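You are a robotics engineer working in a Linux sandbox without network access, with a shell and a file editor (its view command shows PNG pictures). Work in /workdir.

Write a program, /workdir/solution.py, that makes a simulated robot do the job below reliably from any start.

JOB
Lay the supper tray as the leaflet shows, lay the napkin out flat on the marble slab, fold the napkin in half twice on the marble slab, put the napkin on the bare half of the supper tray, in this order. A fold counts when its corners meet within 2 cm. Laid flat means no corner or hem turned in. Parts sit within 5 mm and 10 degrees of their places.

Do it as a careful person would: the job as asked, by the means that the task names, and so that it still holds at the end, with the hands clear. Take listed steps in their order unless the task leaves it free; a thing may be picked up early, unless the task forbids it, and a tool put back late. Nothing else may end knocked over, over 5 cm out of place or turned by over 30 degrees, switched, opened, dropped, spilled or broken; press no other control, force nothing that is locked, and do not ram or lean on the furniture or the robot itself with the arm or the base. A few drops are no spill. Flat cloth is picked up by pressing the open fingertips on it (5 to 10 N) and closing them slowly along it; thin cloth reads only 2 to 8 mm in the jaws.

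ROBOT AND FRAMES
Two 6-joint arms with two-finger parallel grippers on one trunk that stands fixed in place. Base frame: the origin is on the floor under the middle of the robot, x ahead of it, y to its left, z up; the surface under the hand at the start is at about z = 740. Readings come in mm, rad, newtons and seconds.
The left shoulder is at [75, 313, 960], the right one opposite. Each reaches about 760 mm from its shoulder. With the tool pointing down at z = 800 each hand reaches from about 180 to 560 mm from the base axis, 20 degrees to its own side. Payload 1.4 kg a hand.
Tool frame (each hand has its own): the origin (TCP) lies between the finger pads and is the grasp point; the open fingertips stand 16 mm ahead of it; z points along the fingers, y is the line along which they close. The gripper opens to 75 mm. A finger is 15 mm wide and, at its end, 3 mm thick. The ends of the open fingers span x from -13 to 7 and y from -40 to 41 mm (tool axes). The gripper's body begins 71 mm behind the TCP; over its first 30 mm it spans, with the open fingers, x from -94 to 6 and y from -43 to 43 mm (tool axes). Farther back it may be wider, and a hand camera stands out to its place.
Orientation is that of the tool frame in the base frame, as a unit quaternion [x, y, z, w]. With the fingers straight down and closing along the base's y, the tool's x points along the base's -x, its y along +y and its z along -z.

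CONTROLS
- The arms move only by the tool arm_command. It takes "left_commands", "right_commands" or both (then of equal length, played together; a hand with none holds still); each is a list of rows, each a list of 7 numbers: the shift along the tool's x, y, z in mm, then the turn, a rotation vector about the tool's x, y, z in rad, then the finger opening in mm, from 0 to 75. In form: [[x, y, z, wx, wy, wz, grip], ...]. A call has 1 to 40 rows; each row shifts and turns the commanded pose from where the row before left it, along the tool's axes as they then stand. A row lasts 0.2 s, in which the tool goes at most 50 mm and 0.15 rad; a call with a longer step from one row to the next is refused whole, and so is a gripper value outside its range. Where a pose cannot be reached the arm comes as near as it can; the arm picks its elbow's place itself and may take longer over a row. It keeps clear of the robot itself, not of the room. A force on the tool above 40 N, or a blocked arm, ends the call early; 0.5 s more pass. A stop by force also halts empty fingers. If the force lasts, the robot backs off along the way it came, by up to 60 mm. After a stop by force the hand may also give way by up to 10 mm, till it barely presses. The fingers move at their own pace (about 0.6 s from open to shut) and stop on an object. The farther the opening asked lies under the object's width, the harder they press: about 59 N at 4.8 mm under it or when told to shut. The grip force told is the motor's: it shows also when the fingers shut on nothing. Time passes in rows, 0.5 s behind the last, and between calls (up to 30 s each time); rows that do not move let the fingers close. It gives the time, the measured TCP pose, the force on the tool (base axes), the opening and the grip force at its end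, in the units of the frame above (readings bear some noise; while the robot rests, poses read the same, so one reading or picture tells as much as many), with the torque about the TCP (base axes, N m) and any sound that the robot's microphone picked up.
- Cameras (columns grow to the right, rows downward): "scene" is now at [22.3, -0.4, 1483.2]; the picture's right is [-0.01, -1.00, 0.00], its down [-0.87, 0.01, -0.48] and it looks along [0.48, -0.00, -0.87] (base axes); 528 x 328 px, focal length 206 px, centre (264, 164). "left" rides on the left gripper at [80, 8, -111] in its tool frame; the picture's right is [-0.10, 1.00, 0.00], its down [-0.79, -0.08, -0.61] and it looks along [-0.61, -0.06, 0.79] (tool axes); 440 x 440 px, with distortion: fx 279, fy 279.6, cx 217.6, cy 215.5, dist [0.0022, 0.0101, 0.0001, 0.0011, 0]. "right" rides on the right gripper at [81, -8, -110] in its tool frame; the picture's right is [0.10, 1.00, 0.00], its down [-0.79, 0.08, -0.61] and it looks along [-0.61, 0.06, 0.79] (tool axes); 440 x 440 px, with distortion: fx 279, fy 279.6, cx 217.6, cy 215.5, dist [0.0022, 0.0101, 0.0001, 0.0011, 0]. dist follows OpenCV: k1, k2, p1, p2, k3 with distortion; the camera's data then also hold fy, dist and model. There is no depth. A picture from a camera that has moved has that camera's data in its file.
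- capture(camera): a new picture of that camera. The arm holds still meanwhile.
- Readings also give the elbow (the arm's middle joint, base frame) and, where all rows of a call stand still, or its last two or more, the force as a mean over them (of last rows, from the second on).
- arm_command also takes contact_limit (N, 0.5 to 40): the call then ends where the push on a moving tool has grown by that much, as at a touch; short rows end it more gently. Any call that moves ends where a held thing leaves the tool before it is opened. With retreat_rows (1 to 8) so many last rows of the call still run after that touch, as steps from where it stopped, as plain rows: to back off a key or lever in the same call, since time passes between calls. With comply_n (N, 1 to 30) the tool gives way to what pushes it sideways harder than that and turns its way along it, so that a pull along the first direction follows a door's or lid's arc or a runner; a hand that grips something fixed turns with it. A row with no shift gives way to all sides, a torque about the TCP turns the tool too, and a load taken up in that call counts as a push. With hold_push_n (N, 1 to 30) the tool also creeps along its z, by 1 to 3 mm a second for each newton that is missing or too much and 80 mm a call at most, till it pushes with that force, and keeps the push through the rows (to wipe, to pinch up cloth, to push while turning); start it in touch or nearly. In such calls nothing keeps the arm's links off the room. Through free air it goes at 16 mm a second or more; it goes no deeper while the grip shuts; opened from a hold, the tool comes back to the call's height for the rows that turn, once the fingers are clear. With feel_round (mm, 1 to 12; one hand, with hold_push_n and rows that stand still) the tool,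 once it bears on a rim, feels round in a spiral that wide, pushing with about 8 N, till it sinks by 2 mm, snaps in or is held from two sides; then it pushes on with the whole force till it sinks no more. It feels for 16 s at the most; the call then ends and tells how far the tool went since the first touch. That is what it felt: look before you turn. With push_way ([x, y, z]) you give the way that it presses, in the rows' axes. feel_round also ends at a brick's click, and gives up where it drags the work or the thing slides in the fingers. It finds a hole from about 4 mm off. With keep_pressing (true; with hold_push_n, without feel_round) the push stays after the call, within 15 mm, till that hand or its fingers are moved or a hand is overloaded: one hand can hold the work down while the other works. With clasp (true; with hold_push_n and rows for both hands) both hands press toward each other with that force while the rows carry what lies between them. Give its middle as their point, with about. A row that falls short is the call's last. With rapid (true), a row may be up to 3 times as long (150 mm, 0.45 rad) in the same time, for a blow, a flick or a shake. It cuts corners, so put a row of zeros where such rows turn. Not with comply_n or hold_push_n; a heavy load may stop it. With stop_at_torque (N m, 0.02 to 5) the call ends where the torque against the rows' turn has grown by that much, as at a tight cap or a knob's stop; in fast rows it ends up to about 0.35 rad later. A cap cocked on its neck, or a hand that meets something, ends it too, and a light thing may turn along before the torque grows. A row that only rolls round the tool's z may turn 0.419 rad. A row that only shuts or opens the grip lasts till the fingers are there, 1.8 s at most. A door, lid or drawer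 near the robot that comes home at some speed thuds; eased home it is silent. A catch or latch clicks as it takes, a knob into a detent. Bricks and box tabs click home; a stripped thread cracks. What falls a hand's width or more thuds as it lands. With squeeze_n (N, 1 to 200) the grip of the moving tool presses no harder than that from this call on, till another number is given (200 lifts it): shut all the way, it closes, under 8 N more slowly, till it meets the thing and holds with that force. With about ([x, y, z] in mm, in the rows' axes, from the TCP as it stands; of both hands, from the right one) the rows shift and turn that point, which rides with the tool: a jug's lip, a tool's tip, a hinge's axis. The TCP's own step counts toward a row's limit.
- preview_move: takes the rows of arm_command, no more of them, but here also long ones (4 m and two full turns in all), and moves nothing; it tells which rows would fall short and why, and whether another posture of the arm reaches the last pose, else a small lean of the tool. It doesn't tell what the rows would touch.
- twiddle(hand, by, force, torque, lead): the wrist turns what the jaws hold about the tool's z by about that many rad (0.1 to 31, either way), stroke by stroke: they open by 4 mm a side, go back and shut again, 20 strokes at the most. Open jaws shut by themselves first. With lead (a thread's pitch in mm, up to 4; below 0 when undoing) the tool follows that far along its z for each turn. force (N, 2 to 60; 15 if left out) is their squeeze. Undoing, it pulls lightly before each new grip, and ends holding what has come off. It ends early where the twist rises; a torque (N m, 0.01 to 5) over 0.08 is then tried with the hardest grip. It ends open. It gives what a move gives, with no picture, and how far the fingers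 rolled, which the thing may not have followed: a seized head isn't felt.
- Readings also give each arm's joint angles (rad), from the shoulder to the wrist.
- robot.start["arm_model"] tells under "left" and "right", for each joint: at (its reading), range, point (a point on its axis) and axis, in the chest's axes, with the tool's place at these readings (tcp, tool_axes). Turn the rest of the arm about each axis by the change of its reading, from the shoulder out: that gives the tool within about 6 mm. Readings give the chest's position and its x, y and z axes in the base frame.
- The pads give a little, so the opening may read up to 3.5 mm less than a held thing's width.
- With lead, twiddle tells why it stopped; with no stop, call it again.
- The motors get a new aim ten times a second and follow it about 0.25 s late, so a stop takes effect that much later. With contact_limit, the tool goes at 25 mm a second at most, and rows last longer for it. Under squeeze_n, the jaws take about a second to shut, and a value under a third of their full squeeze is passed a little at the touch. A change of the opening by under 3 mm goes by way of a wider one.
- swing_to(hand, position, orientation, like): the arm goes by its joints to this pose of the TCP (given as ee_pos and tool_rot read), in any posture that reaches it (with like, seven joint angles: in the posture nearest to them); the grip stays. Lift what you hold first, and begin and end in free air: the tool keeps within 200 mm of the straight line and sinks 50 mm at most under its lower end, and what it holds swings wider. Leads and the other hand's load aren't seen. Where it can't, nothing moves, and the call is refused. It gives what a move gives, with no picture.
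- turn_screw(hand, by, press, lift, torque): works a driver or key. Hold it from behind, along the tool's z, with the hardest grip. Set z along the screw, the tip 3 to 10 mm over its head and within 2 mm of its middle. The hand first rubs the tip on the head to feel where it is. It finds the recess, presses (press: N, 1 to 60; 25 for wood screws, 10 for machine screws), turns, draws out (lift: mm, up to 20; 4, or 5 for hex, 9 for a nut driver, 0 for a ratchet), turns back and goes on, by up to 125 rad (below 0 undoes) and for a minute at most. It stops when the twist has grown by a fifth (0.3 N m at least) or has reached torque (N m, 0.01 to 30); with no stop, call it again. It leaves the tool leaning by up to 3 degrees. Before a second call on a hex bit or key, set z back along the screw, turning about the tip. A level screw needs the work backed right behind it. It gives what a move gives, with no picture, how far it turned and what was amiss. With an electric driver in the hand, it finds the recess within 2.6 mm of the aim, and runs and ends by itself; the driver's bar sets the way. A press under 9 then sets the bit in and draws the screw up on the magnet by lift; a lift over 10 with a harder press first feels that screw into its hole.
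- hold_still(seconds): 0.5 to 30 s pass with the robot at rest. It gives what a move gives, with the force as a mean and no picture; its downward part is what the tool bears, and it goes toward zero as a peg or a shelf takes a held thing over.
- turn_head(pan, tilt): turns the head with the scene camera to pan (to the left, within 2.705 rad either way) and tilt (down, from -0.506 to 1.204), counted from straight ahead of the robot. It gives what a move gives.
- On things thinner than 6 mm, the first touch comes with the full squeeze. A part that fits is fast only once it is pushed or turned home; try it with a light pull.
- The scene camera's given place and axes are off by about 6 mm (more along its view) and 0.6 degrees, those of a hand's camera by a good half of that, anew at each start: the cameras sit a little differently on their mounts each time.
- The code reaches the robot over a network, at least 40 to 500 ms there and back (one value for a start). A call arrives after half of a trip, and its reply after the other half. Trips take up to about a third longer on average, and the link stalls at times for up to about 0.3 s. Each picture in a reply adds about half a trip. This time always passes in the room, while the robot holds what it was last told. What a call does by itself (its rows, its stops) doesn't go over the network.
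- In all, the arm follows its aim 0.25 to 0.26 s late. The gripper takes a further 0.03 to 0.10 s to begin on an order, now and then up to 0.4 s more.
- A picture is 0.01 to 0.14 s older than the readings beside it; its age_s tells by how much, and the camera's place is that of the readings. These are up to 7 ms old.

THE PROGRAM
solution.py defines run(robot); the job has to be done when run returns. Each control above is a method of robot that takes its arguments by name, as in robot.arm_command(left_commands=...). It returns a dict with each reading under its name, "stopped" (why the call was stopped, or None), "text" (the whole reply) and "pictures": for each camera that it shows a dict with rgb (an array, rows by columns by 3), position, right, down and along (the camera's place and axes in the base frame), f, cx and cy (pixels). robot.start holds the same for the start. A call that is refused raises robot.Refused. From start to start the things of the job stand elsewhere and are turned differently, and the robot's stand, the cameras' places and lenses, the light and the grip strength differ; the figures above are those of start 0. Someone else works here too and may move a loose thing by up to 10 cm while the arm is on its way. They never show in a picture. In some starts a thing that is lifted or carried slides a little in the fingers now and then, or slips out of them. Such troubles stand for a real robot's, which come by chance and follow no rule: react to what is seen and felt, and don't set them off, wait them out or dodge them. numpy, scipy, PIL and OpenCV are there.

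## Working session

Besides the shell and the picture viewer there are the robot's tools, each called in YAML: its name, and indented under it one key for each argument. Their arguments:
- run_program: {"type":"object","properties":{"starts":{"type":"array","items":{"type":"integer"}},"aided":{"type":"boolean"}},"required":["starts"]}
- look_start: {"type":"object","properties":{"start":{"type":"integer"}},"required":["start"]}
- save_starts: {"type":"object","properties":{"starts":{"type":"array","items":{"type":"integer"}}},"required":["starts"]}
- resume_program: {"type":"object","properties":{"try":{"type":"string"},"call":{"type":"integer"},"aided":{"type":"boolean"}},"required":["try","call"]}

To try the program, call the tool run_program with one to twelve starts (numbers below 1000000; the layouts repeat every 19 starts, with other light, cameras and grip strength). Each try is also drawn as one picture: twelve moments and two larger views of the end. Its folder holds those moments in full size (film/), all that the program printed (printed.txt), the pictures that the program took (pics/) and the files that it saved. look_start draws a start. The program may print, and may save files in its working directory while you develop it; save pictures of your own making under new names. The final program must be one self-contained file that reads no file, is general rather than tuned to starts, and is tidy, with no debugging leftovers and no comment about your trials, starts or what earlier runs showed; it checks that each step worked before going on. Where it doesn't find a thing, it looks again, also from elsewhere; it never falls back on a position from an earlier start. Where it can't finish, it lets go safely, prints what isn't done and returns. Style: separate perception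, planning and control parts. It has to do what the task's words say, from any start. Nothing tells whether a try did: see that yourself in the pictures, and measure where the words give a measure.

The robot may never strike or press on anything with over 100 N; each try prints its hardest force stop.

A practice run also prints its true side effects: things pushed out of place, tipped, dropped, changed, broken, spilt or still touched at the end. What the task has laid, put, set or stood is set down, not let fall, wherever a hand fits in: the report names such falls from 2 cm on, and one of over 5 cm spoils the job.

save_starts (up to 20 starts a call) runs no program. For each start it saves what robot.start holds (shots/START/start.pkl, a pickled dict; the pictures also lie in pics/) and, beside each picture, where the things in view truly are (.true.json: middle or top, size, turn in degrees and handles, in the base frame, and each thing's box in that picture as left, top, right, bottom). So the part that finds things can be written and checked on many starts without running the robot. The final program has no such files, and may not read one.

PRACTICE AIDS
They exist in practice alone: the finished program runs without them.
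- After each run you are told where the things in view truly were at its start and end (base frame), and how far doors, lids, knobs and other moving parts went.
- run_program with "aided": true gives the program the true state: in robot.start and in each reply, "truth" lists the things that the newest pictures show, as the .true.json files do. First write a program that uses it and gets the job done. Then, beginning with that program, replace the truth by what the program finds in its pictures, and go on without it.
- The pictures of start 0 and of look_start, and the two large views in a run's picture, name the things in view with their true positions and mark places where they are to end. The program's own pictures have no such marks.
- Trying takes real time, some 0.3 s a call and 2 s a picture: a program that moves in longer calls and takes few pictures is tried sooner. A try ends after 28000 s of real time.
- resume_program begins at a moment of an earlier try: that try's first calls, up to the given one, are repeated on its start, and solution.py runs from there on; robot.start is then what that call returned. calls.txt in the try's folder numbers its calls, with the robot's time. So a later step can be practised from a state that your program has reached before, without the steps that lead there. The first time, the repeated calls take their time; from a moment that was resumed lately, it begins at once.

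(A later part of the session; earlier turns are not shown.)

```bash
cd /workdir && cat dev/p6_control.py dev/p7_hands.py
```

```text
# ======================================================================================
# Control: one arm
# ======================================================================================

class Arm:
    """Moves one arm along paths of motor angles, making up for the joints' friction."""

    STIFFNESS = np.array([80.0, 80, 80, 12, 10, 10])    # N m per rad

    def __init__(self, robot, side):
        self.robot, self.side, self.model = robot, side, ArmModel(robot.start, side)
        self.friction = np.radians([0.4, 1.3, 1.1, 1.2, 0.9, 1.2])    # how far each joint trails its command
        self.q, self.lag = self.model.kin.at, np.zeros(6)
        self.commanded, self.grip = None, 75.0
        self.read(robot.start)
        self.aim = self.q

    def read(self, reply, path=()):
        for q in [*path, np.array(reply[f"{self.side}_joint angles"])[JOINTS]]:
            self.lag, self.q = np.clip(self.lag + q - self.q, -ArmModel.BACKLASH, ArmModel.BACKLASH), q
        self.opening = reply[f"{self.side}_opening"]
        self.force = np.array(reply.get(f"{self.side}_mean force", reply[f"{self.side}_wrist_force"]))
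        self.stopped = reply.get("stopped")

    def pose(self):
        return self.model.pose(self.q - self.lag)

    def tips(self):
        """Where the fingertips are meant to be."""
        place, axes = self.model.pose(self.aim)
        return place + axes @ TIPS

    def miss(self):
        return self.pose()[0] - self.model.pose(self.aim)[0]

    def axes(self):
        return self.model.pose(self.aim)[1]

    def line(self, offset, step):
        place, axes = self.model.pose(self.aim)
        return straight_path(self.model, self.aim, [(place + offset, axes)], step)

    def pressing(self, q, force):
        """The command under which the fingertips, held at q, press down with that force."""
        place, axes, points, joint_axes = self.model.kin.chain(q + self.model.errors[:6])
        bend = np.cross(joint_axes, (place + axes @ TIPS - points) / 1000) @ (-force * UP) / self.STIFFNESS
        return q + bend + 0.85 * np.clip(2 * bend, -self.friction, self.friction) * [0, 1, 1, 1, 1, 0]

    def look(self):
        picture = self.robot.capture(camera=self.side)["pictures"][self.side]
        return View(picture, self.model, self.q - self.lag, self.opening)

    def sync(self):
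        """Sets the commanded pose, which is unknown at the start and after a stop, to the measured one."""
        kin = self.model.kin
        self.aim = np.clip(self.q, kin.low, kin.high)
        place, axes = self.commanded = kin.pose(self.aim)
        try:
            self.read(self.robot.swing_to(hand=self.side, position=place.tolist(),
                                          orientation=Rotation.from_matrix(axes).as_quat().tolist(),
                                          like=np.insert(self.aim, 2, 0.0).tolist()))
            return True
        except self.robot.Refused:
            return False

    def rows(self, commands, grips):
        rows = []
        for q, grip in zip(commands, grips):
            (start, start_axes), (end, end_axes) = self.commanded, self.model.kin.pose(q)
            spin = turn_vector(start_axes.T @ end_axes)
            count = int(max(np.linalg.norm(end - start) / 49, np.linalg.norm(spin) / 0.147)) + 1
            for step in range(count):
                shift = (start_axes @ turn(spin * step / count)).T @ (end - start) / count
                rows.append([*shift.tolist(), *(spin / count).tolist(), float(grip)])
            self.commanded = end, end_axes
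        return rows

    def leading(self, path):
        """Commands for a path: each joint's command leads by its friction, and rests at the end."""
        commands, side = [], np.zeros(6)
        for before, q in zip([self.q, *path], path):
            side = np.clip(side + (q - before) / 0.003, -1, 1)
            commands.append(q + 0.85 * side * self.friction)
        return commands + [commands[-1], path[-1]]

    def send(self, commands, grips=None, **options):
        return drive({self: commands}, grips, lead=False, **options)

    def follow(self, path, grips=None, **options):
        return drive({self: path}, grips, **options)

    def settle(self, tolerance=1.2, tries=4):
        """Nudges the joints until the hand is at its aim."""
        lead = np.full(6, 0.7)
        for _ in range(tries):
            if norm(self.miss()) < tolerance:
                break
            before, miss = self.q, self.aim - self.q + self.lag
            side = np.sign(miss) * (np.abs(miss) > [0.0012, 0.0012, 0.0015, 0.002, 0.003, 0.008])
            self.send([self.aim + side * (lead * self.friction + ArmModel.BACKLASH)] * 2 + [self.aim])
            left = (self.aim - self.q + self.lag) * side
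            lead = np.clip(lead + np.where(np.abs(self.q - before) < 0.0012, 0.2 * np.abs(side), left / self.friction), 0.3, 2)
        return norm(self.miss())


def drive(paths, grips=None, lead=True, **options):
    """Plays equally long paths on one arm or both; tells whether they ran to their end."""
    rows, known = {}, {}
    for arm, path in paths.items():
        known[arm] = arm.commanded is not None or arm.sync()
        commands = np.clip(arm.leading(path) if lead else path, arm.model.kin.low, arm.model.kin.high)
        openings = np.atleast_1d(arm.grip if grips is None else grips)
        rows[arm] = arm.rows(commands, np.pad(openings, (0, len(commands) - len(openings)), "edge"))
        arm.grip, arm.aim = float(openings[-1]), path[-1]
    length = max(map(len, rows.values()))
    for arm in rows:
        rows[arm] += [[0.0] * 6 + [arm.grip]] * (length - len(rows[arm]))
    done = True
    for first in range(0, length, 40):
        reply = arm.robot.arm_command(**{f"{a.side}_commands": rows[a][first:first + 40] for a in rows}, **options)
        for arm, path in paths.items():
            arm.read(reply, path[:-1] if lead else ())
            if reply["stopped"] or f"{arm.side} hand out of reach" in reply["text"]:
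                arm.aim, known[arm], done = arm.q, False, False
        if not done:
            break
    for arm in paths:
        if not known[arm]:
            arm.commanded = None
    return done


# ======================================================================================
# Control: both arms among the things on the table
# ======================================================================================

class Hands:
    """Both arms; they keep clear of each other and of the solids."""

    LOW_THINGS = Box([400, 0, TABLE_Z], [900, 1500, 40])    # a hand that travels stays above this

    def __init__(self, robot):
        self.robot = robot
        self.both = self.left, self.right = [Arm(robot, "left"), Arm(robot, "right")]
        self.solids = {}

    def other(self, arm):
        return self.right if arm is self.left else self.left

    def obstacles(self, arms):
        return [*self.solids.values(), *[arm_solid(a.model, a.q, a.opening) for a in self.both if a not in arms]]

    def room(self, arm, opening, alone=False):
        solids = [self.LOW_THINGS, *self.obstacles(self.both if alone else [arm])]
        return lambda q: arm_clearance(arm.model, q, opening, solids)

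    def travel(self, arm, q, grip=None, step=40, make_way=True):
        """Goes to motor angles through free air; the other arm makes way if it must."""
        opening = max(arm.opening, grip or 0)
        for _ in range(3):
            try:
                path = free_path(arm.model, arm.aim, q, self.room(arm, opening), step)
            except Trouble:
                if not make_way:
                    raise
                self.park(self.other(arm))
                path = free_path(arm.model, arm.aim, q, self.room(arm, opening), step)
            if arm.follow(path, grip):
                return
            if arm.stopped:
                break
        raise Trouble("an arm was stopped on its way")

    def polar(self, arm, bearing, radius, z, roll=0, tilt=0):
        """Motor angles for a pose given from the arm's own base, in degrees."""
        bearing, roll, tilt = np.radians([bearing, roll, tilt])
        q, _ = arm.model.solve(at_height(arm.model.kin.base + radius * way(bearing), z), tool_axes(bearing + roll, tilt))
        return np.clip(q, arm.model.kin.low, arm.model.kin.high)

    def park(self, arm):
        q = self.polar(arm, 45 if arm is self.left else 15, 280, 975)
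        if np.abs(q - arm.aim).max() > 0.02:
            self.travel(arm, q, make_way=False)

    def look_at(self, arm, points, distance, grip=None, most=3):
        """Pictures that together show the points."""
        unseen, views = np.ones(len(points), bool), []
        opening = arm.opening if grip is None else grip
        example = View(self.robot.start["pictures"][arm.side], arm.model, arm.q, opening)
        while unseen.any() and len(views) < most:
            q, sees = plan_view(example, arm.aim, points, unseen, distance, self.room(arm, opening, alone=True))
            if not len(q) or not sees[0, unseen].any():
                break
            self.travel(arm, q[0], grip)
            views.append(arm.look())
            unseen &= ~sees[0]
        if not views:
            raise Trouble("a place can't be looked at")
        return views

    def shift(self, arms, offset, step):
        if not drive({arm: arm.line(offset, step) for arm in arms}):
            raise Trouble("a hand was stopped")

    def carry(self, arms, stations, step, grips=None):
        """Takes the fingertips through stations: a point and wanted axes for each hand."""
        paths = plan_carry([a.model for a in arms], [a.aim for a in arms], stations, self.obstacles(arms), step)
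        if not drive(dict(zip(arms, paths)), grips):
            raise Trouble("the napkin slipped, or a hand was stopped")

    def glide(self, arms, offsets, step, grips=None):
        self.carry(arms, [[(arm.tips() + offset, arm.axes()) for arm in arms] for offset in offsets], step, grips)

    def pinch(self, arms, plan, opening=PINCH_OPENING, force=8.0):
        """Presses the open fingertips down and shuts them while the hands slide; tells which hands hold cloth."""
        self.travel(arms[0], plan[0][0], opening)
        if len(arms) == 2:
            try:
                self.travel(arms[1], plan[1][0], opening, make_way=False)
            except Trouble:
                self.travel(arms[1], plan[1][0], opening)
                self.travel(arms[0], plan[0][0], opening, make_way=False)
        if not drive({arm: np.linspace(stops[0], stops[1], 4)[1:] for arm, stops in zip(arms, plan)}):
            raise Trouble("a hand was stopped")
        commands = {}
        for arm, (_, above, touch, shut) in zip(arms, plan):
            arm.settle(1.5, 2)
            down = arm.leading(np.linspace(above, touch, 4)[1:])[:-2]
            along = [arm.pressing(q, force) for q in np.linspace(touch, shut, 11)]
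            commands[arm] = down + [(down[-1] + along[0]) / 2] + along[:1] * 2 + along + along[-1:] * 3 + [shut]
        drive(commands, np.r_[[opening] * 6, np.linspace(opening, 0, 11)], lead=False)
        self.shift(arms, 12 * UP, 6)
        return [arm.opening > 0.4 for arm in arms]

    def let_go(self, arms, ahead):
        """Opens and sweeps the held hem forward with the hind finger, so that it falls flat and isn't turned in."""
        self.glide(arms, [14 * ahead + 2 * UP, 36 * ahead + 3 * UP], 5, [10, 20, 30])
        self.glide(arms, [25 * UP, 60 * UP - 25 * ahead], 12, [30, 30, PINCH_OPENING])
```

```bash
cd /workdir && cat dev/p9_cloth.py dev/x_base.py dev/x_cloth.py dev/devlog.py b.sh
```

```text
# ======================================================================================
# The job: the napkin
# ======================================================================================

STUB = 23.0             # this much of a pinched hem stands between the fingers
CORNER_INSET = 12.0
TAUT = 9.0              # each hand is told to go this much farther than a held hem lets it


class NapkinWork:
    """Corners are counted anticlockwise from the near right one."""

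    def __init__(self, hands, table):
        self.hands, self.table = hands, table
        self.middle = at_height([np.clip(392, table.slab[0] - 45, table.slab[0] + 30), table.slab[1] - 35], TABLE_Z)

    def look(self):
        hands, square = self.hands, np.array(combinations(*[np.linspace(-165, 165, 7)] * 2, [0])).T
        hands.park(hands.right)
        self.views = hands.look_at(hands.left, self.middle + square, 370, 0)
        self.napkin = Napkin(self.views, self.table.slab, self.table.tray)
        return self.napkin

    def plan_hems(self, arms, takes, laters=(None, None), dip=0.5):
        """takes gives each hand's corner, the neighbour along the edge to be held, and the distance from the corner."""
        hems = [self.napkin.hem_point(*take) for take in takes]
        wishes = [(point + (PINCH_OPENING / 2 - 10) * inward, 13 * inward, later) for (point, inward), later in zip(hems, laters)]
        return plan_pinches([a.model for a in arms], wishes, self.hands.obstacles(self.hands.both), 3, dip / PINCH_OPENING)

    def take(self, arms, plan, **options):
        if not all(self.hands.pinch(arms, plan, **options)):
            raise Trouble("the fingers closed on nothing")

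    def put_down(self):
        """After a mishap: a hand that still holds cloth lays it down, and both hands rise."""
        hands = self.hands
        for arm in sorted(hands.both, key=lambda arm: 0.4 < arm.opening < 12):
            if 0.4 < arm.opening < 12 and arm.grip == 0:
                outward = unit(at_height(arm.tips(), TABLE_Z) - self.middle)
                if arm.tips()[2] > TABLE_Z + 60:
                    outward = unit([-1, 0.7 if arm is hands.left else -0.7, 0])
                    hands.park(hands.other(arm))
                    hands.carry([arm], [[(self.middle + d * outward + z * UP, arm.axes())]
                                        for d, z in ((-60, 240), (130, 12))], 20)
                hands.let_go([arm], outward)
            elif arm.tips()[2] < TABLE_Z + 70:
                hands.glide([arm], [60 * UP], 15, PINCH_OPENING)

    def draw_out(self):
        """Pulls the crumpled napkin by its far left part, so that two corners lie apart and within reach."""
        hands, arms, napkin = self.hands, [self.hands.left], self.napkin
        inward = unit(napkin.middle - napkin.corners[2])
        point = napkin.corners[2] + 30 * inward
        self.take(arms, plan_pinches([arms[0].model], [(point, inward, None)], hands.obstacles(hands.both)), opening=50)
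        pull = self.middle + [70, 125, 0] - point
        hands.glide(arms, [0.1 * pull + 20 * UP, 0.95 * pull + 20 * UP, pull], 15)
        hands.glide(arms, [30 * UP, 80 * UP], 10, [15, 30, 45])

    def plan_spread(self, first, second, inset):
        chord = wrap(heading(self.napkin.corners[first] - self.napkin.corners[second]) - np.pi / 2)
        takes = [(first, second, inset), (second, first, CORNER_INSET)]
        inwards = [heading(self.napkin.hem_point(*take)[1]) for take in takes]
        turns = [-chord - wrap(inward - chord, np.pi) for inward in inwards]
        laters = [(self.middle + [-120, y, 0], inward + turned) for y, inward, turned in zip((130, -130), inwards, turns)]
        return self.plan_hems(self.hands.both, takes, laters), turns, NAPKIN_SIDE - inset - CORNER_INSET

    def spread(self, plan, turns, width):
        """Lifts the napkin by two corners, lets it hang with a taut hem and lays it down toward the robot."""
        hands, arms, middle = self.hands, self.hands.both, self.middle
        self.take(arms, plan)
        between, centre = arms[0].tips() - arms[1].tips(), (arms[0].tips() + arms[1].tips()) / 2
        chord, half, held = wrap(heading(between) - np.pi / 2), norm(between) / 2 + 4, [arm.axes() for arm in arms]

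        def station(point, share=1.0):
            across = half * way((1 - share) * chord + np.pi / 2)
            return [(point + side * across, about(UP, share * turned) @ axes) for side, turned, axes in zip((1, -1), turns, held)]

        above, hang = at_height(centre + 70 * unit(self.napkin.middle - centre), 880), middle + [80, 0, 300]
        hands.carry(arms, [station(above, 0), station(at_height((above + middle) / 2, 980), 0.4),
                           station(middle + [20, 0, 290], 0.8), station(hang)], 25)
        while (arms[1].miss() - arms[0].miss())[1] / 2 < TAUT - 2 and half < width / 2 + TAUT:
            half = min(half + 8, width / 2 + TAUT)
            hands.carry(arms, [station(hang)], 6)
        path = [(172, 295), (170, 266), (107, 242), (22, 158), (-58, 78), (-124, 10)]
        hands.carry(arms, [station(middle + [x, 0, z]) for x, z in path], 15)
        hands.let_go(arms, way(np.pi))

    def lay_flat(self):
        for attempt in range(5):
            napkin = self.look()
            if napkin.is_flat():
                return
            try:
                if attempt == 0 or napkin.area < 0.3 * NAPKIN_SIDE ** 2:
                    self.draw_out()
                else:
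                    self.spread(*self.choose_spread())
            except Trouble as trouble:
                P("TROUBLE", trouble)
                self.put_down()
        raise Trouble("the napkin doesn't lie flat")

    def choose_spread(self):
        napkin = self.napkin
        crumpled = napkin.area < 0.6 * NAPKIN_SIDE ** 2
        for first, second in [(3, 0), (1, 0), (0, 1)] if crumpled else [(1, 0), (0, 1), (3, 0)]:
            try:
                return self.plan_spread(first, second, 28 if crumpled else CORNER_INSET)
            except Trouble:
                continue
        raise Trouble("no two corners are within reach")

    def fold(self, arms, takes, landing, dip):
        """Takes an edge over to the opposite one."""
        hands, frame = self.hands, self.napkin.frame()
        a, b, _ = takes[0]
        ahead = unit(frame[(2 * a - b) % 4] + frame[(a + 2) % 4] - frame[a] - frame[b])
        self.take(arms, self.plan_hems(arms, takes, [(frame[(2 * a - b) % 4], heading(ahead)) for a, b, _ in takes], dip))
        starts, held, goals = np.array([at_height(arm.tips(), TABLE_Z) for arm in arms]), [arm.axes() for arm in arms], []
        for start, (a, b, _) in zip(starts, takes):
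            onto, beside = frame[(2 * a - b) % 4], frame[(a + 2) % 4]
            goals.append(onto + (start - frame[a]) @ unit(frame[b] - frame[a]) * unit(beside - onto) - STUB * ahead)
        half = norm(starts[0] - starts[-1]) / 2 + TAUT
        starts, goals = [ends.mean(0) + half * unit(ends - ends.mean(0)) for ends in (starts, np.array(goals))]
        path = [(0.03, 16), (0.12, 35), (0.3, 82), (0.5, 125), (0.65, 108), (0.8, 76), (0.9, 45), (0.96, landing + 13), (1, landing)]
        hands.carry(arms, [list(zip(starts + share * (goals - starts) + z * UP, held)) for share, z in path], 12)
        hands.let_go(arms, ahead)

    def fold_hanging(self):
        hands, arms, frame, middle = self.hands, self.hands.both, self.napkin.frame(), self.middle
        self.take(arms, self.plan_hems(arms, [(3, 2, norm(frame[3] - frame[2]) / 2), (0, 1, norm(frame[1] - frame[0]) / 2)]))
        half, held = norm(arms[0].tips() - arms[1].tips()) / 2 + TAUT, [arm.axes() for arm in arms]
        path = [(0, 25), (0, 100), (40, 160), (85, 150), (83, 122), (35, 95), (-50, 12)]
        hands.carry(arms, [[(middle + [x, y, z], axes) for y, axes in zip((half, -half), held)] for x, z in path], 12)
        hands.let_go(arms, way(np.pi))

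    def move_to_tray(self):
        hands, arms, frame = self.hands, [self.hands.left], self.napkin.frame()
        take = 0, 1, norm(frame[1] - frame[0]) / 2
        self.take(arms, self.plan_hems(arms, [take], [(self.table.bare, np.pi / 2)], 1.5), force=10)
        start, ahead = at_height(arms[0].tips(), TABLE_Z), way(-np.pi / 2)
        held = about(UP, np.pi / 2 - heading(self.napkin.hem_point(*take)[1])) @ arms[0].axes()
        goal = at_height(self.table.bare + (NAPKIN_SIDE / 4 - STUB + 8) * ahead, TABLE_Z)
        hands.solids.pop("tray")
        path = [start + 20 * ahead + 40 * UP, goal - 210 * ahead + 50 * UP, goal - 40 * ahead + 50 * UP, goal + 20 * UP]
        hands.carry(arms, [[(point, held)] for point in path], 12)
        hands.let_go(arms, 0.6 * ahead)

SURVEY={'right':[(45,300,985,0,0,75),(30,400,930,60,0,75),(60,380,985,-20,15,0),(75,380,960,-70,0,75),(55,330,930,20,-8,0),(15,280,985,40,0,75),(0,260,985,0,0,75)],
 'left':[(70,250,985,0,0,0),(60,400,985,-10,12,0),(45,400,950,-75,0,75),(30,250,985,0,0,0),(15,380,985,0,15,0),(-5,400,930,70,0,75),(-25,250,985,0,0,0),(-45,400,950,50,0,75),(-25,340,890,0,-15,75),(10,330,990,-60,0,75)]}
def P(*a):
    print(DEV.calls(),*a,file=open('out.txt','a'))
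def survey(H):
    cal=Calibration([a.model for a in H.both])
    H.travel(H.left,H.polar(H.left,*SURVEY['left'][0][:5]),0)
    for a in H.both[::-1]:
        W=[]
        for ps in SURVEY[a.side]:
            H.travel(a,H.polar(a,*ps[:5]),ps[5]); W.append(a.look()); cal.add(W[-1])
        cal.tips[a.side]=find_fingertips([w for w in W if w.opening>70])
    P('cal',cal.solve(),len(cal.pairs))
    DEV.note('models',**{a.side:dict(errors=a.model.errors) for a in H.both})
def begin(robot,resume=None):
    truth()
    if robot.start['time_s']<1:
        H=Hands(robot);survey(H);return H
    import pickle
    now=robot.start;Lg=pickle.load(open(f'/workdir/runs/{resume}/log.pkl','rb'));robot.start=Lg[0][2];H=Hands(robot)
    for a in H.both:
        a.read(now);a.aim=a.q;a.grip=a.opening if a.opening>4 else 0.
        a.model.errors=[kw for n,kw,r in Lg if n=='note:models'][-1][a.side]['errors']
    for l in Lg[:40]: TR.update({t['name']:t for t in l[2].get('truth') or [] if t['name'] not in TR})
    return H
TR={}
def truth():
    TR.update({t['name']:t for t in DEV.truth or []});return TR
def ticket():
    import os
    for n in range(99):
        try: os.mkdir(f'/workdir/tmp/lock{n}');return n
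        except FileExistsError: pass
def cors(): return np.array(truth()['napkin']['own_corners'])
def plog(*t): P(*t,cors().ravel().astype(int)-[0,0,740]*4,truth()['napkin']['lies_open'],truth()['napkin']['top_z'])
def after(cls,name,f):
    old=getattr(cls,name)
    def new(s,*a,**k):
        r=old(s,*a,**k);f(s,r,*a);return r
    setattr(cls,name,new)
def quiet(H):
    try:
        for a,b in((H.left,95),(H.right,0)): H.travel(a,H.polar(a,b,430,1250,0,120))
    except Exception as e: P('quiet',e)

def yaw_of(x): return int(np.degrees(wrap(heading(x.axes()[:,1])-np.pi/2)))
after(Hands,'pinch',lambda s,r,arms,*a:plog('pinch',[(x.opening,yaw_of(x),int(np.degrees(np.arcsin(-x.pose()[1][2,0])))) for x in arms],np.array([x.tips()[:2] for x in arms]).ravel().astype(int)))
_lg=Hands.let_go
def let_go(s,arms,ahead):
    plog('landed',np.array([[*(a.tips()+a.miss()-[0,0,740]),a.miss()[1],yaw_of(a)] for a in arms]).ravel().astype(int))
    for a in arms: a.look()
    _lg(s,arms,ahead)
Hands.let_go=let_go
def looked(s,r):
    DEV.note('napkin',count=len(s.views),slab=s.table.slab);plog('LOOK',round(r.area/288**2,2),r.sides().astype(int),np.round(r.dents()).ravel().astype(int))
after(NapkinWork,'look',looked)
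class Tb: pass
def run(robot):
    n=ticket();H=begin(robot);T=Tb();tray=np.array(truth()['supper tray']['centre']);T.slab=at_height(tray+[15,330,0],740);T.bare=tray+[-64,0,0];P('variant',n)
    H.solids=dict(tray=Box(tray,[170,115,12]),things=Box(tray+[125,0,30],[35,105,48]),leaflet=Box(T.slab+[310,0,130],[5,330,150],about([0,1,0],.47)))
    T.tray=H.solids['tray'];W=NapkinWork(H,T)
    try:
        W.lay_flat()
        if n%2 and tray[1]<-75: W.fold_hanging()
        else: W.fold(H.both,[(3,0,12),(0,3,12)],10,.5)
        W.look()
        W.fold([H.left],[(1,0,(13,13,30)[n%3])],13,1);W.look()
        W.move_to_tray()
        W.middle=at_height(T.bare,748);W.table.slab=W.middle;W.look()
    finally: quiet(H)


# ---- development wrapper
import pickle as _pk, time as _tm, traceback as _tb
class _Logged:
    def __init__(s, robot):
        s._r = robot; s.log = []; s.Refused = robot.Refused
        s.start = robot.start; s._add('start', {}, robot.start); s.truth = robot.start.get('truth')
    def _add(s, name, kw, r):
        d = dict(r); d.pop('text', None) if not r.get('stopped') and 'out of reach' not in r.get('text','') else None
        d['pictures'] = {c: dict(p, rgb=cv2.imencode('.png', np.ascontiguousarray(p['rgb']))[1]) for c, p in r.get('pictures', {}).items()}
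        s.log.append((name, kw, d))
        if r.get('truth'): s.truth = r['truth']
    def note(s, name, **kw):
        s.log.append(('note:' + name, kw, {}))
    def calls(s):
        return sum(1 for l in s.log if not l[0].startswith('note') and l[0] != 'start')
    def __getattr__(s, name):
        def call(**kw):
            r = getattr(s._r, name)(**kw); s._add(name, kw, r); return r
        return call
_run = run
def run(robot):
    np.set_printoptions(precision=1, suppress=True, linewidth=170)
    w = _Logged(robot); t = _tm.time(); globals()['DEV'] = w
    try: _run(w)
    except Exception as e: print('CRASH', repr(e)[:100]); print(_tb.format_exc(), file=open('out.txt', 'a'))
    finally:
        _pk.dump(w.log, open('log.pkl', 'wb')); print('real time', round(_tm.time() - t), 'cpu', round(_tm.process_time()))
cd /workdir/dev; cat p[0-9]*.py x_base.py "$@" devlog.py > ../solution.py; python3 -m py_compile ../solution.py; date
rm -rf /workdir/tmp/lock*
```

```bash
cd /workdir && sh b.sh x_cloth.py
```

```text
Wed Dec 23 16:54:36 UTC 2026
```

run_program:
  starts: [2,3,7,8,10,13,14,17,21,22,27,29]
  aided: true

```text
start 2: the program ran to its end; ended at 279 s after 133 calls; force stops 1, the hardest at 40 N; side effects: none; picture: runs/024_start2/film.png
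truly, at the start (base frame, mm): pudding cup middle [500.0, 589.0, 767.0], turned 71.0 degrees; cream bottle middle [296.0, 707.0, 790.0], turned -2.0 degrees; cinnamon shaker middle [398.0, 712.0, 769.0], turned -132.0 degrees; pudding spoon middle [220.0, 666.0, 765.0], turned -108.0 degrees; napkin middle [332.0, 313.0, 758.0], its own corners [[353.0, 391.0, 741.0], [363.0, 266.0, 741.0], [297.0, 211.0, 741.0], [220.0, 359.0, 741.0]], 32% lying open; marble slab top [365.0, 330.0, 740.0], turned -90.0 degrees; bare half of the supper tray top [286.0, 0.0, 748.0], turned -90.0 degrees; supper tray middle [350.0, 0.0, 752.0], turned -90.0 degrees; serving board middle [309.0, 633.0, 750.0], turned -108.0 degrees
truly, at the end (base frame, mm): pudding cup middle [500.0, 589.0, 767.0], turned 71.0 degrees; cream bottle middle [296.0, 707.0, 790.0], turned -2.0 degrees; cinnamon shaker middle [398.0, 712.0, 769.0], turned -132.0 degrees; pudding spoon middle [220.0, 666.0, 765.0], turned -108.0 degrees; napkin middle [386.0, 277.0, 742.0], its own corners [[529.0, 415.0, 741.0], [252.0, 420.0, 755.0], [243.0, 132.0, 741.0], [513.0, 149.0, 761.0]], 93% lying open; marble slab top [365.0, 330.0, 740.0], turned -90.0 degrees; bare half of the supper tray top [285.0, -10.0, 748.0], turned -88.0 degrees
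truly, parts that move: left lid clip turns from 0 (shut) to 70 (open) degrees: 70 at the start, 70 to 70 on the way, 70 at the end
CRASH Trouble("the napkin doesn't lie flat")
real time 482 cpu 13

start 3: the program ran to its end; ended at 364 s after 155 calls; force stops 0; side effects: none; picture: runs/024_start3/film.png
truly, at the start (base frame, mm): pudding cup middle [571.0, 608.0, 767.0], turned 56.0 degrees; cream bottle middle [408.0, 746.0, 759.0], turned -171.0 degrees; cinnamon shaker middle [337.0, 726.0, 755.0], turned 12.0 degrees; pudding spoon middle [305.0, 595.0, 765.0], turned -79.0 degrees; napkin middle [382.0, 313.0, 758.0], its own corners [[403.0, 391.0, 741.0], [413.0, 266.0, 741.0], [347.0, 211.0, 741.0], [270.0, 359.0, 741.0]], 32% lying open; marble slab top [415.0, 330.0, 740.0], turned -90.0 degrees; bare half of the supper tray top [336.0, 0.0, 748.0], turned -90.0 degrees; supper tray middle [400.0, 0.0, 752.0], turned -90.0 degrees; serving board middle [399.0, 609.0, 750.0], turned -79.0 degrees
truly, at the end (base frame, mm): pudding cup middle [571.0, 608.0, 767.0], turned 56.0 degrees; cream bottle middle [408.0, 746.0, 759.0], turned -171.0 degrees; cinnamon shaker middle [337.0, 726.0, 755.0], turned 12.0 degrees; pudding spoon middle [305.0, 595.0, 765.0], turned -79.0 degrees; napkin middle [342.0, -12.0, 754.0], its own corners [[400.0, 70.0, 756.0], [342.0, 63.0, 773.0], [380.0, 59.0, 751.0], [411.0, -43.0, 761.0]], 24% lying open; marble slab top [415.0, 330.0, 740.0], turned -90.0 degrees; bare half of the supper tray top [336.0, 0.0, 748.0], turned -90.0 degrees
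truly, parts that move: left lid clip turns from 0 (shut) to 70 (open) degrees: 70 at the start, 70 to 70 on the way, 70 at the end
real time 791 cpu 17

start 7: the program ran to its end; ended at 306 s after 130 calls; force stops 0; side effects: none; picture: runs/024_start7/film.png
truly, at the start (base frame, mm): pudding cup middle [439.0, 498.0, 777.0], turned -133.0 degrees; cream bottle middle [298.0, 679.0, 780.0], turned -99.0 degrees; cinnamon shaker middle [463.0, 596.0, 779.0], turned 175.0 degrees; pudding spoon middle [234.0, 567.0, 765.0], turned -92.0 degrees; napkin middle [332.0, 263.0, 758.0], its own corners [[353.0, 341.0, 741.0], [363.0, 216.0, 741.0], [296.0, 161.0, 741.0], [219.0, 309.0, 741.0]], 32% lying open; marble slab top [365.0, 280.0, 740.0], turned -90.0 degrees; bare half of the supper tray top [286.0, -50.0, 748.0], turned -90.0 degrees; supper tray middle [350.0, -50.0, 752.0], turned -90.0 degrees; serving board middle [328.0, 559.0, 750.0], turned -92.0 degrees
truly, at the end (base frame, mm): pudding cup middle [439.0, 498.0, 777.0], turned -133.0 degrees; cream bottle middle [298.0, 679.0, 780.0], turned -99.0 degrees; cinnamon shaker middle [463.0, 596.0, 779.0], turned 175.0 degrees; pudding spoon middle [234.0, 567.0, 765.0], turned -92.0 degrees; napkin middle [352.0, 236.0, 742.0], its own corners [[507.0, 364.0, 741.0], [450.0, 123.0, 741.0], [256.0, 101.0, 741.0], [261.0, 372.0, 755.0]], 85% lying open; marble slab top [365.0, 280.0, 740.0], turned -90.0 degrees; bare half of the supper tray top [286.0, -50.0, 748.0], turned -90.0 degrees
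truly, parts that move: left lid clip turns from 0 (shut) to 70 (open) degrees: 70 at the start, 70 to 70 on the way, 70 at the end
CRASH Trouble("the napkin doesn't lie flat")
real time 518 cpu 17

start 8: the program ran to its end; ended at 301 s after 134 calls; force stops 0; side effects: none; picture: runs/024_start8/film.png
truly, at the start (base frame, mm): pudding cup middle [359.0, 544.0, 767.0], turned 29.0 degrees; cinnamon shaker middle [448.0, 400.0, 779.0], turned -92.0 degrees; pudding spoon middle [258.0, 385.0, 765.0], turned -85.0 degrees; napkin middle [332.0, 113.0, 758.0], its own corners [[353.0, 191.0, 741.0], [363.0, 66.0, 741.0], [297.0, 11.0, 741.0], [220.0, 159.0, 741.0]], 32% lying open; bare half of the supper tray top [286.0, -200.0, 748.0], turned -90.0 degrees; supper tray middle [350.0, -200.0, 752.0], turned -90.0 degrees; serving board middle [352.0, 391.0, 750.0], turned -85.0 degrees
truly, at the end (base frame, mm): pudding cup middle [359.0, 544.0, 767.0], turned 29.0 degrees; cream bottle middle [171.0, 486.0, 780.0], turned -167.0 degrees; cinnamon shaker middle [448.0, 400.0, 779.0], turned -92.0 degrees; pudding spoon middle [258.0, 385.0, 765.0], turned -85.0 degrees; napkin middle [389.0, 102.0, 742.0], its own corners [[524.0, 252.0, 741.0], [538.0, -36.0, 747.0], [254.0, -47.0, 754.0], [244.0, 243.0, 754.0]], 95% lying open; supper tray middle [350.0, -200.0, 752.0], turned -90.0 degrees
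truly, parts that move: left lid clip turns from 0 (shut) to 70 (open) degrees: 70 at the start, 70 to 70 on the way, 70 at the end
CRASH Trouble("the napkin doesn't lie flat")
real time 504 cpu 14

start 10: the program ran to its end; ended at 296 s after 137 calls; force stops 0; side effects: none; picture: runs/024_start10/film.png
truly, at the start (base frame, mm): pudding cup middle [523.0, 489.0, 767.0], turned -138.0 degrees; cream bottle middle [343.0, 545.0, 790.0], turned 62.0 degrees; cinnamon shaker middle [371.0, 628.0, 769.0], turned -80.0 degrees; pudding spoon middle [264.0, 494.0, 765.0], turned -99.0 degrees; napkin middle [332.0, 213.0, 758.0], its own corners [[353.0, 291.0, 741.0], [363.0, 166.0, 741.0], [297.0, 111.0, 741.0], [220.0, 259.0, 741.0]], 32% lying open; marble slab top [365.0, 230.0, 740.0], turned -90.0 degrees; bare half of the supper tray top [286.0, -100.0, 748.0], turned -90.0 degrees; supper tray middle [350.0, -100.0, 752.0], turned -90.0 degrees; serving board middle [357.0, 475.0, 750.0], turned -99.0 degrees
truly, at the end (base frame, mm): pudding cup middle [523.0, 489.0, 767.0], turned -138.0 degrees; cream bottle middle [343.0, 545.0, 790.0], turned 62.0 degrees; cinnamon shaker middle [371.0, 628.0, 769.0], turned -80.0 degrees; pudding spoon middle [264.0, 494.0, 765.0], turned -99.0 degrees; napkin middle [352.0, 208.0, 744.0], its own corners [[447.0, 366.0, 741.0], [445.0, 102.0, 754.0], [253.0, 42.0, 749.0], [286.0, 314.0, 749.0]], 75% lying open; marble slab top [365.0, 230.0, 740.0], turned -90.0 degrees; bare half of the supper tray top [286.0, -100.0, 748.0], turned -90.0 degrees
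truly, parts that move: left lid clip turns from 0 (shut) to 70 (open) degrees: 70 at the start, 70 to 70 on the way, 70 at the end
CRASH Trouble("the napkin doesn't lie flat")
real time 523 cpu 14

start 13: the program ran to its end; ended at 307 s after 139 calls; force stops 0; side effects: none; picture: runs/024_start13/film.png
truly, at the start (base frame, mm): pudding cup middle [396.0, 541.0, 777.0], turned 153.0 degrees; cream bottle middle [331.0, 447.0, 790.0], turned 67.0 degrees; cinnamon shaker middle [176.0, 541.0, 769.0], turned 83.0 degrees; pudding spoon middle [244.0, 503.0, 765.0], turned -87.0 degrees; napkin middle [332.0, 213.0, 758.0], its own corners [[353.0, 291.0, 741.0], [363.0, 166.0, 741.0], [297.0, 111.0, 741.0], [220.0, 259.0, 741.0]], 32% lying open; marble slab top [365.0, 230.0, 740.0], turned -90.0 degrees; bare half of the supper tray top [286.0, -100.0, 748.0], turned -90.0 degrees; supper tray middle [350.0, -100.0, 752.0], turned -90.0 degrees; serving board middle [339.0, 504.0, 750.0], turned -87.0 degrees; supper tray leaflet middle [689.0, 282.0, 873.0], turned -96.0 degrees
truly, at the end (base frame, mm): pudding cup middle [396.0, 541.0, 777.0], turned 153.0 degrees; cream bottle middle [331.0, 447.0, 790.0], turned 67.0 degrees; cinnamon shaker middle [176.0, 541.0, 769.0], turned 83.0 degrees; pudding spoon middle [244.0, 503.0, 765.0], turned -87.0 degrees; napkin middle [334.0, 186.0, 747.0], its own corners [[449.0, 300.0, 741.0], [375.0, 82.0, 751.0], [232.0, 56.0, 757.0], [296.0, 306.0, 759.0]], 63% lying open; marble slab top [365.0, 230.0, 740.0], turned -90.0 degrees; bare half of the supper tray top [286.0, -100.0, 748.0], turned -90.0 degrees
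truly, parts that move: left lid clip turns from 0 (shut) to 70 (open) degrees: 70 at the start, 70 to 70 on the way, 70 at the end
CRASH Trouble("the napkin doesn't lie flat")
real time 527 cpu 14

start 14: the program ran to its end; ended at 338 s after 143 calls; force stops 0; side effects: none; picture: runs/024_start14/film.png
truly, at the start (base frame, mm): pudding cup middle [367.0, 590.0, 777.0], turned -175.0 degrees; cream bottle middle [495.0, 648.0, 759.0], turned 96.0 degrees; cinnamon shaker middle [503.0, 511.0, 769.0], turned -60.0 degrees; pudding spoon middle [217.0, 576.0, 765.0], turned -83.0 degrees; napkin middle [332.0, 263.0, 758.0], its own corners [[353.0, 341.0, 741.0], [363.0, 216.0, 741.0], [297.0, 161.0, 741.0], [220.0, 309.0, 741.0]], 32% lying open; marble slab top [365.0, 280.0, 740.0], turned -90.0 degrees; bare half of the supper tray top [286.0, -50.0, 748.0], turned -90.0 degrees; supper tray middle [350.0, -50.0, 752.0], turned -90.0 degrees; serving board middle [311.0, 584.0, 750.0], turned -83.0 degrees
truly, at the end (base frame, mm): pudding cup middle [367.0, 590.0, 777.0], turned -175.0 degrees; cream bottle middle [495.0, 648.0, 759.0], turned 96.0 degrees; cinnamon shaker middle [503.0, 511.0, 769.0], turned -60.0 degrees; pudding spoon middle [217.0, 576.0, 765.0], turned -83.0 degrees; napkin middle [345.0, 247.0, 746.0], its own corners [[475.0, 392.0, 746.0], [266.0, 353.0, 741.0], [264.0, 133.0, 774.0], [455.0, 108.0, 741.0]], 70% lying open; marble slab top [365.0, 280.0, 740.0], turned -90.0 degrees
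truly, parts that move: left lid clip turns from 0 (shut) to 70 (open) degrees: 70 at the start, 70 to 70 on the way, 70 at the end
CRASH Trouble("the napkin doesn't lie flat")
real time 622 cpu 15

start 17: the program ran to its end; ended at 351 s after 149 calls; force stops 0; side effects: none; picture: runs/024_start17/film.png
truly, at the start (base frame, mm): pudding cup middle [427.0, 599.0, 767.0], turned -156.0 degrees; cream bottle middle [531.0, 471.0, 790.0], turned 18.0 degrees; cinnamon shaker middle [311.0, 361.0, 769.0], turned -157.0 degrees; pudding spoon middle [311.0, 491.0, 765.0], turned -91.0 degrees; napkin middle [382.0, 163.0, 758.0], its own corners [[403.0, 241.0, 741.0], [413.0, 116.0, 741.0], [347.0, 61.0, 741.0], [270.0, 209.0, 741.0]], 32% lying open; marble slab top [415.0, 180.0, 740.0], turned -90.0 degrees; bare half of the supper tray top [336.0, -150.0, 748.0], turned -90.0 degrees; supper tray middle [400.0, -150.0, 752.0], turned -90.0 degrees; serving board middle [406.0, 486.0, 750.0], turned -91.0 degrees; supper tray leaflet middle [751.0, 83.0, 873.0], turned -85.0 degrees
truly, at the end (base frame, mm): pudding cup middle [427.0, 599.0, 767.0], turned -156.0 degrees; cream bottle middle [531.0, 471.0, 790.0], turned 18.0 degrees; cinnamon shaker middle [317.0, 362.0, 769.0], turned -157.0 degrees; pudding spoon middle [311.0, 491.0, 765.0], turned -91.0 degrees; napkin middle [347.0, -148.0, 754.0], its own corners [[425.0, -78.0, 759.0], [374.0, -65.0, 749.0], [400.0, -98.0, 750.0], [415.0, -80.0, 755.0]], 27% lying open; marble slab top [415.0, 180.0, 740.0], turned -90.0 degrees; bare half of the supper tray top [336.0, -150.0, 748.0], turned -90.0 degrees
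truly, parts that move: left lid clip turns from 0 (shut) to 70 (open) degrees: 70 at the start, 70 to 70 on the way, 70 at the end
real time 691 cpu 16

start 21: the program ran to its end; ended at 281 s after 133 calls; force stops 0; side effects: none; picture: runs/024_start21/film.png
truly, at the start (base frame, mm): pudding cup middle [499.0, 589.0, 767.0], turned 72.0 degrees; cream bottle middle [296.0, 707.0, 790.0], turned -2.0 degrees; cinnamon shaker middle [398.0, 713.0, 769.0], turned -132.0 degrees; pudding spoon middle [219.0, 666.0, 765.0], turned -108.0 degrees; napkin middle [332.0, 313.0, 758.0], its own corners [[353.0, 391.0, 741.0], [363.0, 266.0, 741.0], [296.0, 211.0, 741.0], [219.0, 359.0, 741.0]], 32% lying open; marble slab top [365.0, 330.0, 740.0], turned -90.0 degrees; bare half of the supper tray top [286.0, 0.0, 748.0], turned -90.0 degrees; supper tray middle [350.0, 0.0, 752.0], turned -90.0 degrees; serving board middle [309.0, 633.0, 750.0], turned -108.0 degrees
truly, at the end (base frame, mm): pudding cup middle [499.0, 589.0, 767.0], turned 72.0 degrees; cream bottle middle [296.0, 707.0, 790.0], turned -2.0 degrees; cinnamon shaker middle [398.0, 713.0, 769.0], turned -132.0 degrees; pudding spoon middle [219.0, 666.0, 765.0], turned -108.0 degrees; napkin middle [397.0, 265.0, 742.0], its own corners [[539.0, 409.0, 741.0], [257.0, 404.0, 755.0], [253.0, 115.0, 747.0], [542.0, 138.0, 754.0]], 97% lying open; bare half of the supper tray top [285.0, -2.0, 748.0], turned -89.0 degrees
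truly, parts that move: left lid clip turns from 0 (shut) to 70 (open) degrees: 70 at the start, 70 to 70 on the way, 70 at the end
CRASH Trouble("the napkin doesn't lie flat")
real time 460 cpu 13

start 22: the program ran to its end; ended at 306 s after 131 calls; force stops 0; side effects: none; picture: runs/024_start22/film.png
truly, at the start (base frame, mm): pudding cup middle [571.0, 608.0, 767.0], turned 56.0 degrees; cream bottle middle [408.0, 746.0, 759.0], turned -171.0 degrees; cinnamon shaker middle [337.0, 726.0, 755.0], turned 12.0 degrees; pudding spoon middle [305.0, 595.0, 765.0], turned -79.0 degrees; napkin middle [382.0, 313.0, 758.0], its own corners [[403.0, 391.0, 741.0], [413.0, 266.0, 741.0], [347.0, 211.0, 741.0], [270.0, 359.0, 741.0]], 32% lying open; marble slab top [415.0, 330.0, 740.0], turned -90.0 degrees; bare half of the supper tray top [336.0, 0.0, 748.0], turned -90.0 degrees; supper tray middle [400.0, 0.0, 752.0], turned -90.0 degrees; serving board middle [399.0, 609.0, 750.0], turned -79.0 degrees
truly, at the end (base frame, mm): pudding cup middle [571.0, 608.0, 767.0], turned 56.0 degrees; cream bottle middle [408.0, 746.0, 759.0], turned -171.0 degrees; cinnamon shaker middle [337.0, 726.0, 755.0], turned 12.0 degrees; pudding spoon middle [305.0, 595.0, 765.0], turned -79.0 degrees; napkin middle [336.0, 16.0, 756.0], its own corners [[346.0, 104.0, 749.0], [435.0, -43.0, 759.0], [356.0, 100.0, 777.0], [382.0, 89.0, 762.0]], 32% lying open; marble slab top [415.0, 330.0, 740.0], turned -90.0 degrees; bare half of the supper tray top [336.0, 0.0, 748.0], turned -90.0 degrees
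truly, parts that move: left lid clip turns from 0 (shut) to 70 (open) degrees: 70 at the start, 70 to 70 on the way, 70 at the end; little cooker dial turns from 0 (shut) to 180 (open) degrees: 0 at the start, 0 to 0 on the way, 0 at the end
real time 605 cpu 15

start 27: the program ran to its end; ended at 286 s after 133 calls; force stops 0; side effects: none; picture: runs/024_start27/film.png
truly, at the start (base frame, mm): pudding cup middle [359.0, 544.0, 767.0], turned 29.0 degrees; cinnamon shaker middle [448.0, 400.0, 779.0], turned -92.0 degrees; pudding spoon middle [258.0, 385.0, 765.0], turned -85.0 degrees; napkin middle [332.0, 113.0, 758.0], its own corners [[353.0, 191.0, 741.0], [363.0, 66.0, 741.0], [297.0, 11.0, 741.0], [220.0, 159.0, 741.0]], 32% lying open; marble slab top [365.0, 130.0, 740.0], turned -90.0 degrees; bare half of the supper tray top [286.0, -200.0, 748.0], turned -90.0 degrees; supper tray middle [350.0, -200.0, 752.0], turned -90.0 degrees; serving board middle [352.0, 391.0, 750.0], turned -85.0 degrees
truly, at the end (base frame, mm): pudding cup middle [359.0, 544.0, 767.0], turned 29.0 degrees; cream bottle middle [171.0, 486.0, 780.0], turned -167.0 degrees; cinnamon shaker middle [448.0, 400.0, 779.0], turned -92.0 degrees; pudding spoon middle [258.0, 385.0, 765.0], turned -85.0 degrees; napkin middle [386.0, 97.0, 742.0], its own corners [[512.0, 247.0, 751.0], [312.0, 217.0, 742.0], [285.0, -47.0, 771.0], [529.0, -26.0, 758.0]], 88% lying open; marble slab top [365.0, 130.0, 740.0], turned -90.0 degrees; bare half of the supper tray top [286.0, -200.0, 748.0], turned -90.0 degrees; supper tray middle [350.0, -200.0, 752.0], turned -90.0 degrees
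truly, parts that move: left lid clip turns from 0 (shut) to 70 (open) degrees: 70 at the start, 70 to 70 on the way, 70 at the end
CRASH Trouble("the napkin doesn't lie flat")
real time 493 cpu 13

start 29: the program ran to its end; ended at 317 s after 136 calls; force stops 0; side effects: none; picture: runs/024_start29/film.png
truly, at the start (base frame, mm): pudding cup middle [522.0, 490.0, 767.0], turned -138.0 degrees; cream bottle middle [343.0, 545.0, 790.0], turned 62.0 degrees; cinnamon shaker middle [371.0, 628.0, 769.0], turned -80.0 degrees; pudding spoon middle [264.0, 494.0, 765.0], turned -99.0 degrees; napkin middle [332.0, 213.0, 758.0], its own corners [[353.0, 291.0, 741.0], [363.0, 166.0, 741.0], [297.0, 111.0, 741.0], [219.0, 259.0, 741.0]], 32% lying open; marble slab top [365.0, 230.0, 740.0], turned -90.0 degrees; bare half of the supper tray top [286.0, -100.0, 748.0], turned -90.0 degrees; supper tray middle [350.0, -100.0, 752.0], turned -90.0 degrees; serving board middle [357.0, 476.0, 750.0], turned -99.0 degrees
truly, at the end (base frame, mm): pudding cup middle [522.0, 490.0, 767.0], turned -138.0 degrees; cream bottle middle [343.0, 545.0, 790.0], turned 62.0 degrees; cinnamon shaker middle [371.0, 628.0, 769.0], turned -80.0 degrees; pudding spoon middle [264.0, 494.0, 765.0], turned -99.0 degrees; napkin middle [281.0, -50.0, 758.0], its own corners [[332.0, 66.0, 741.0], [333.0, 43.0, 760.0], [359.0, -198.0, 769.0], [285.0, 25.0, 760.0]], 38% lying open; bare half of the supper tray top [286.0, -100.0, 748.0], turned -90.0 degrees
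truly, parts that move: left lid clip turns from 0 (shut) to 70 (open) degrees: 70 at the start, 70 to 70 on the way, 70 at the end
real time 547 cpu 15
```

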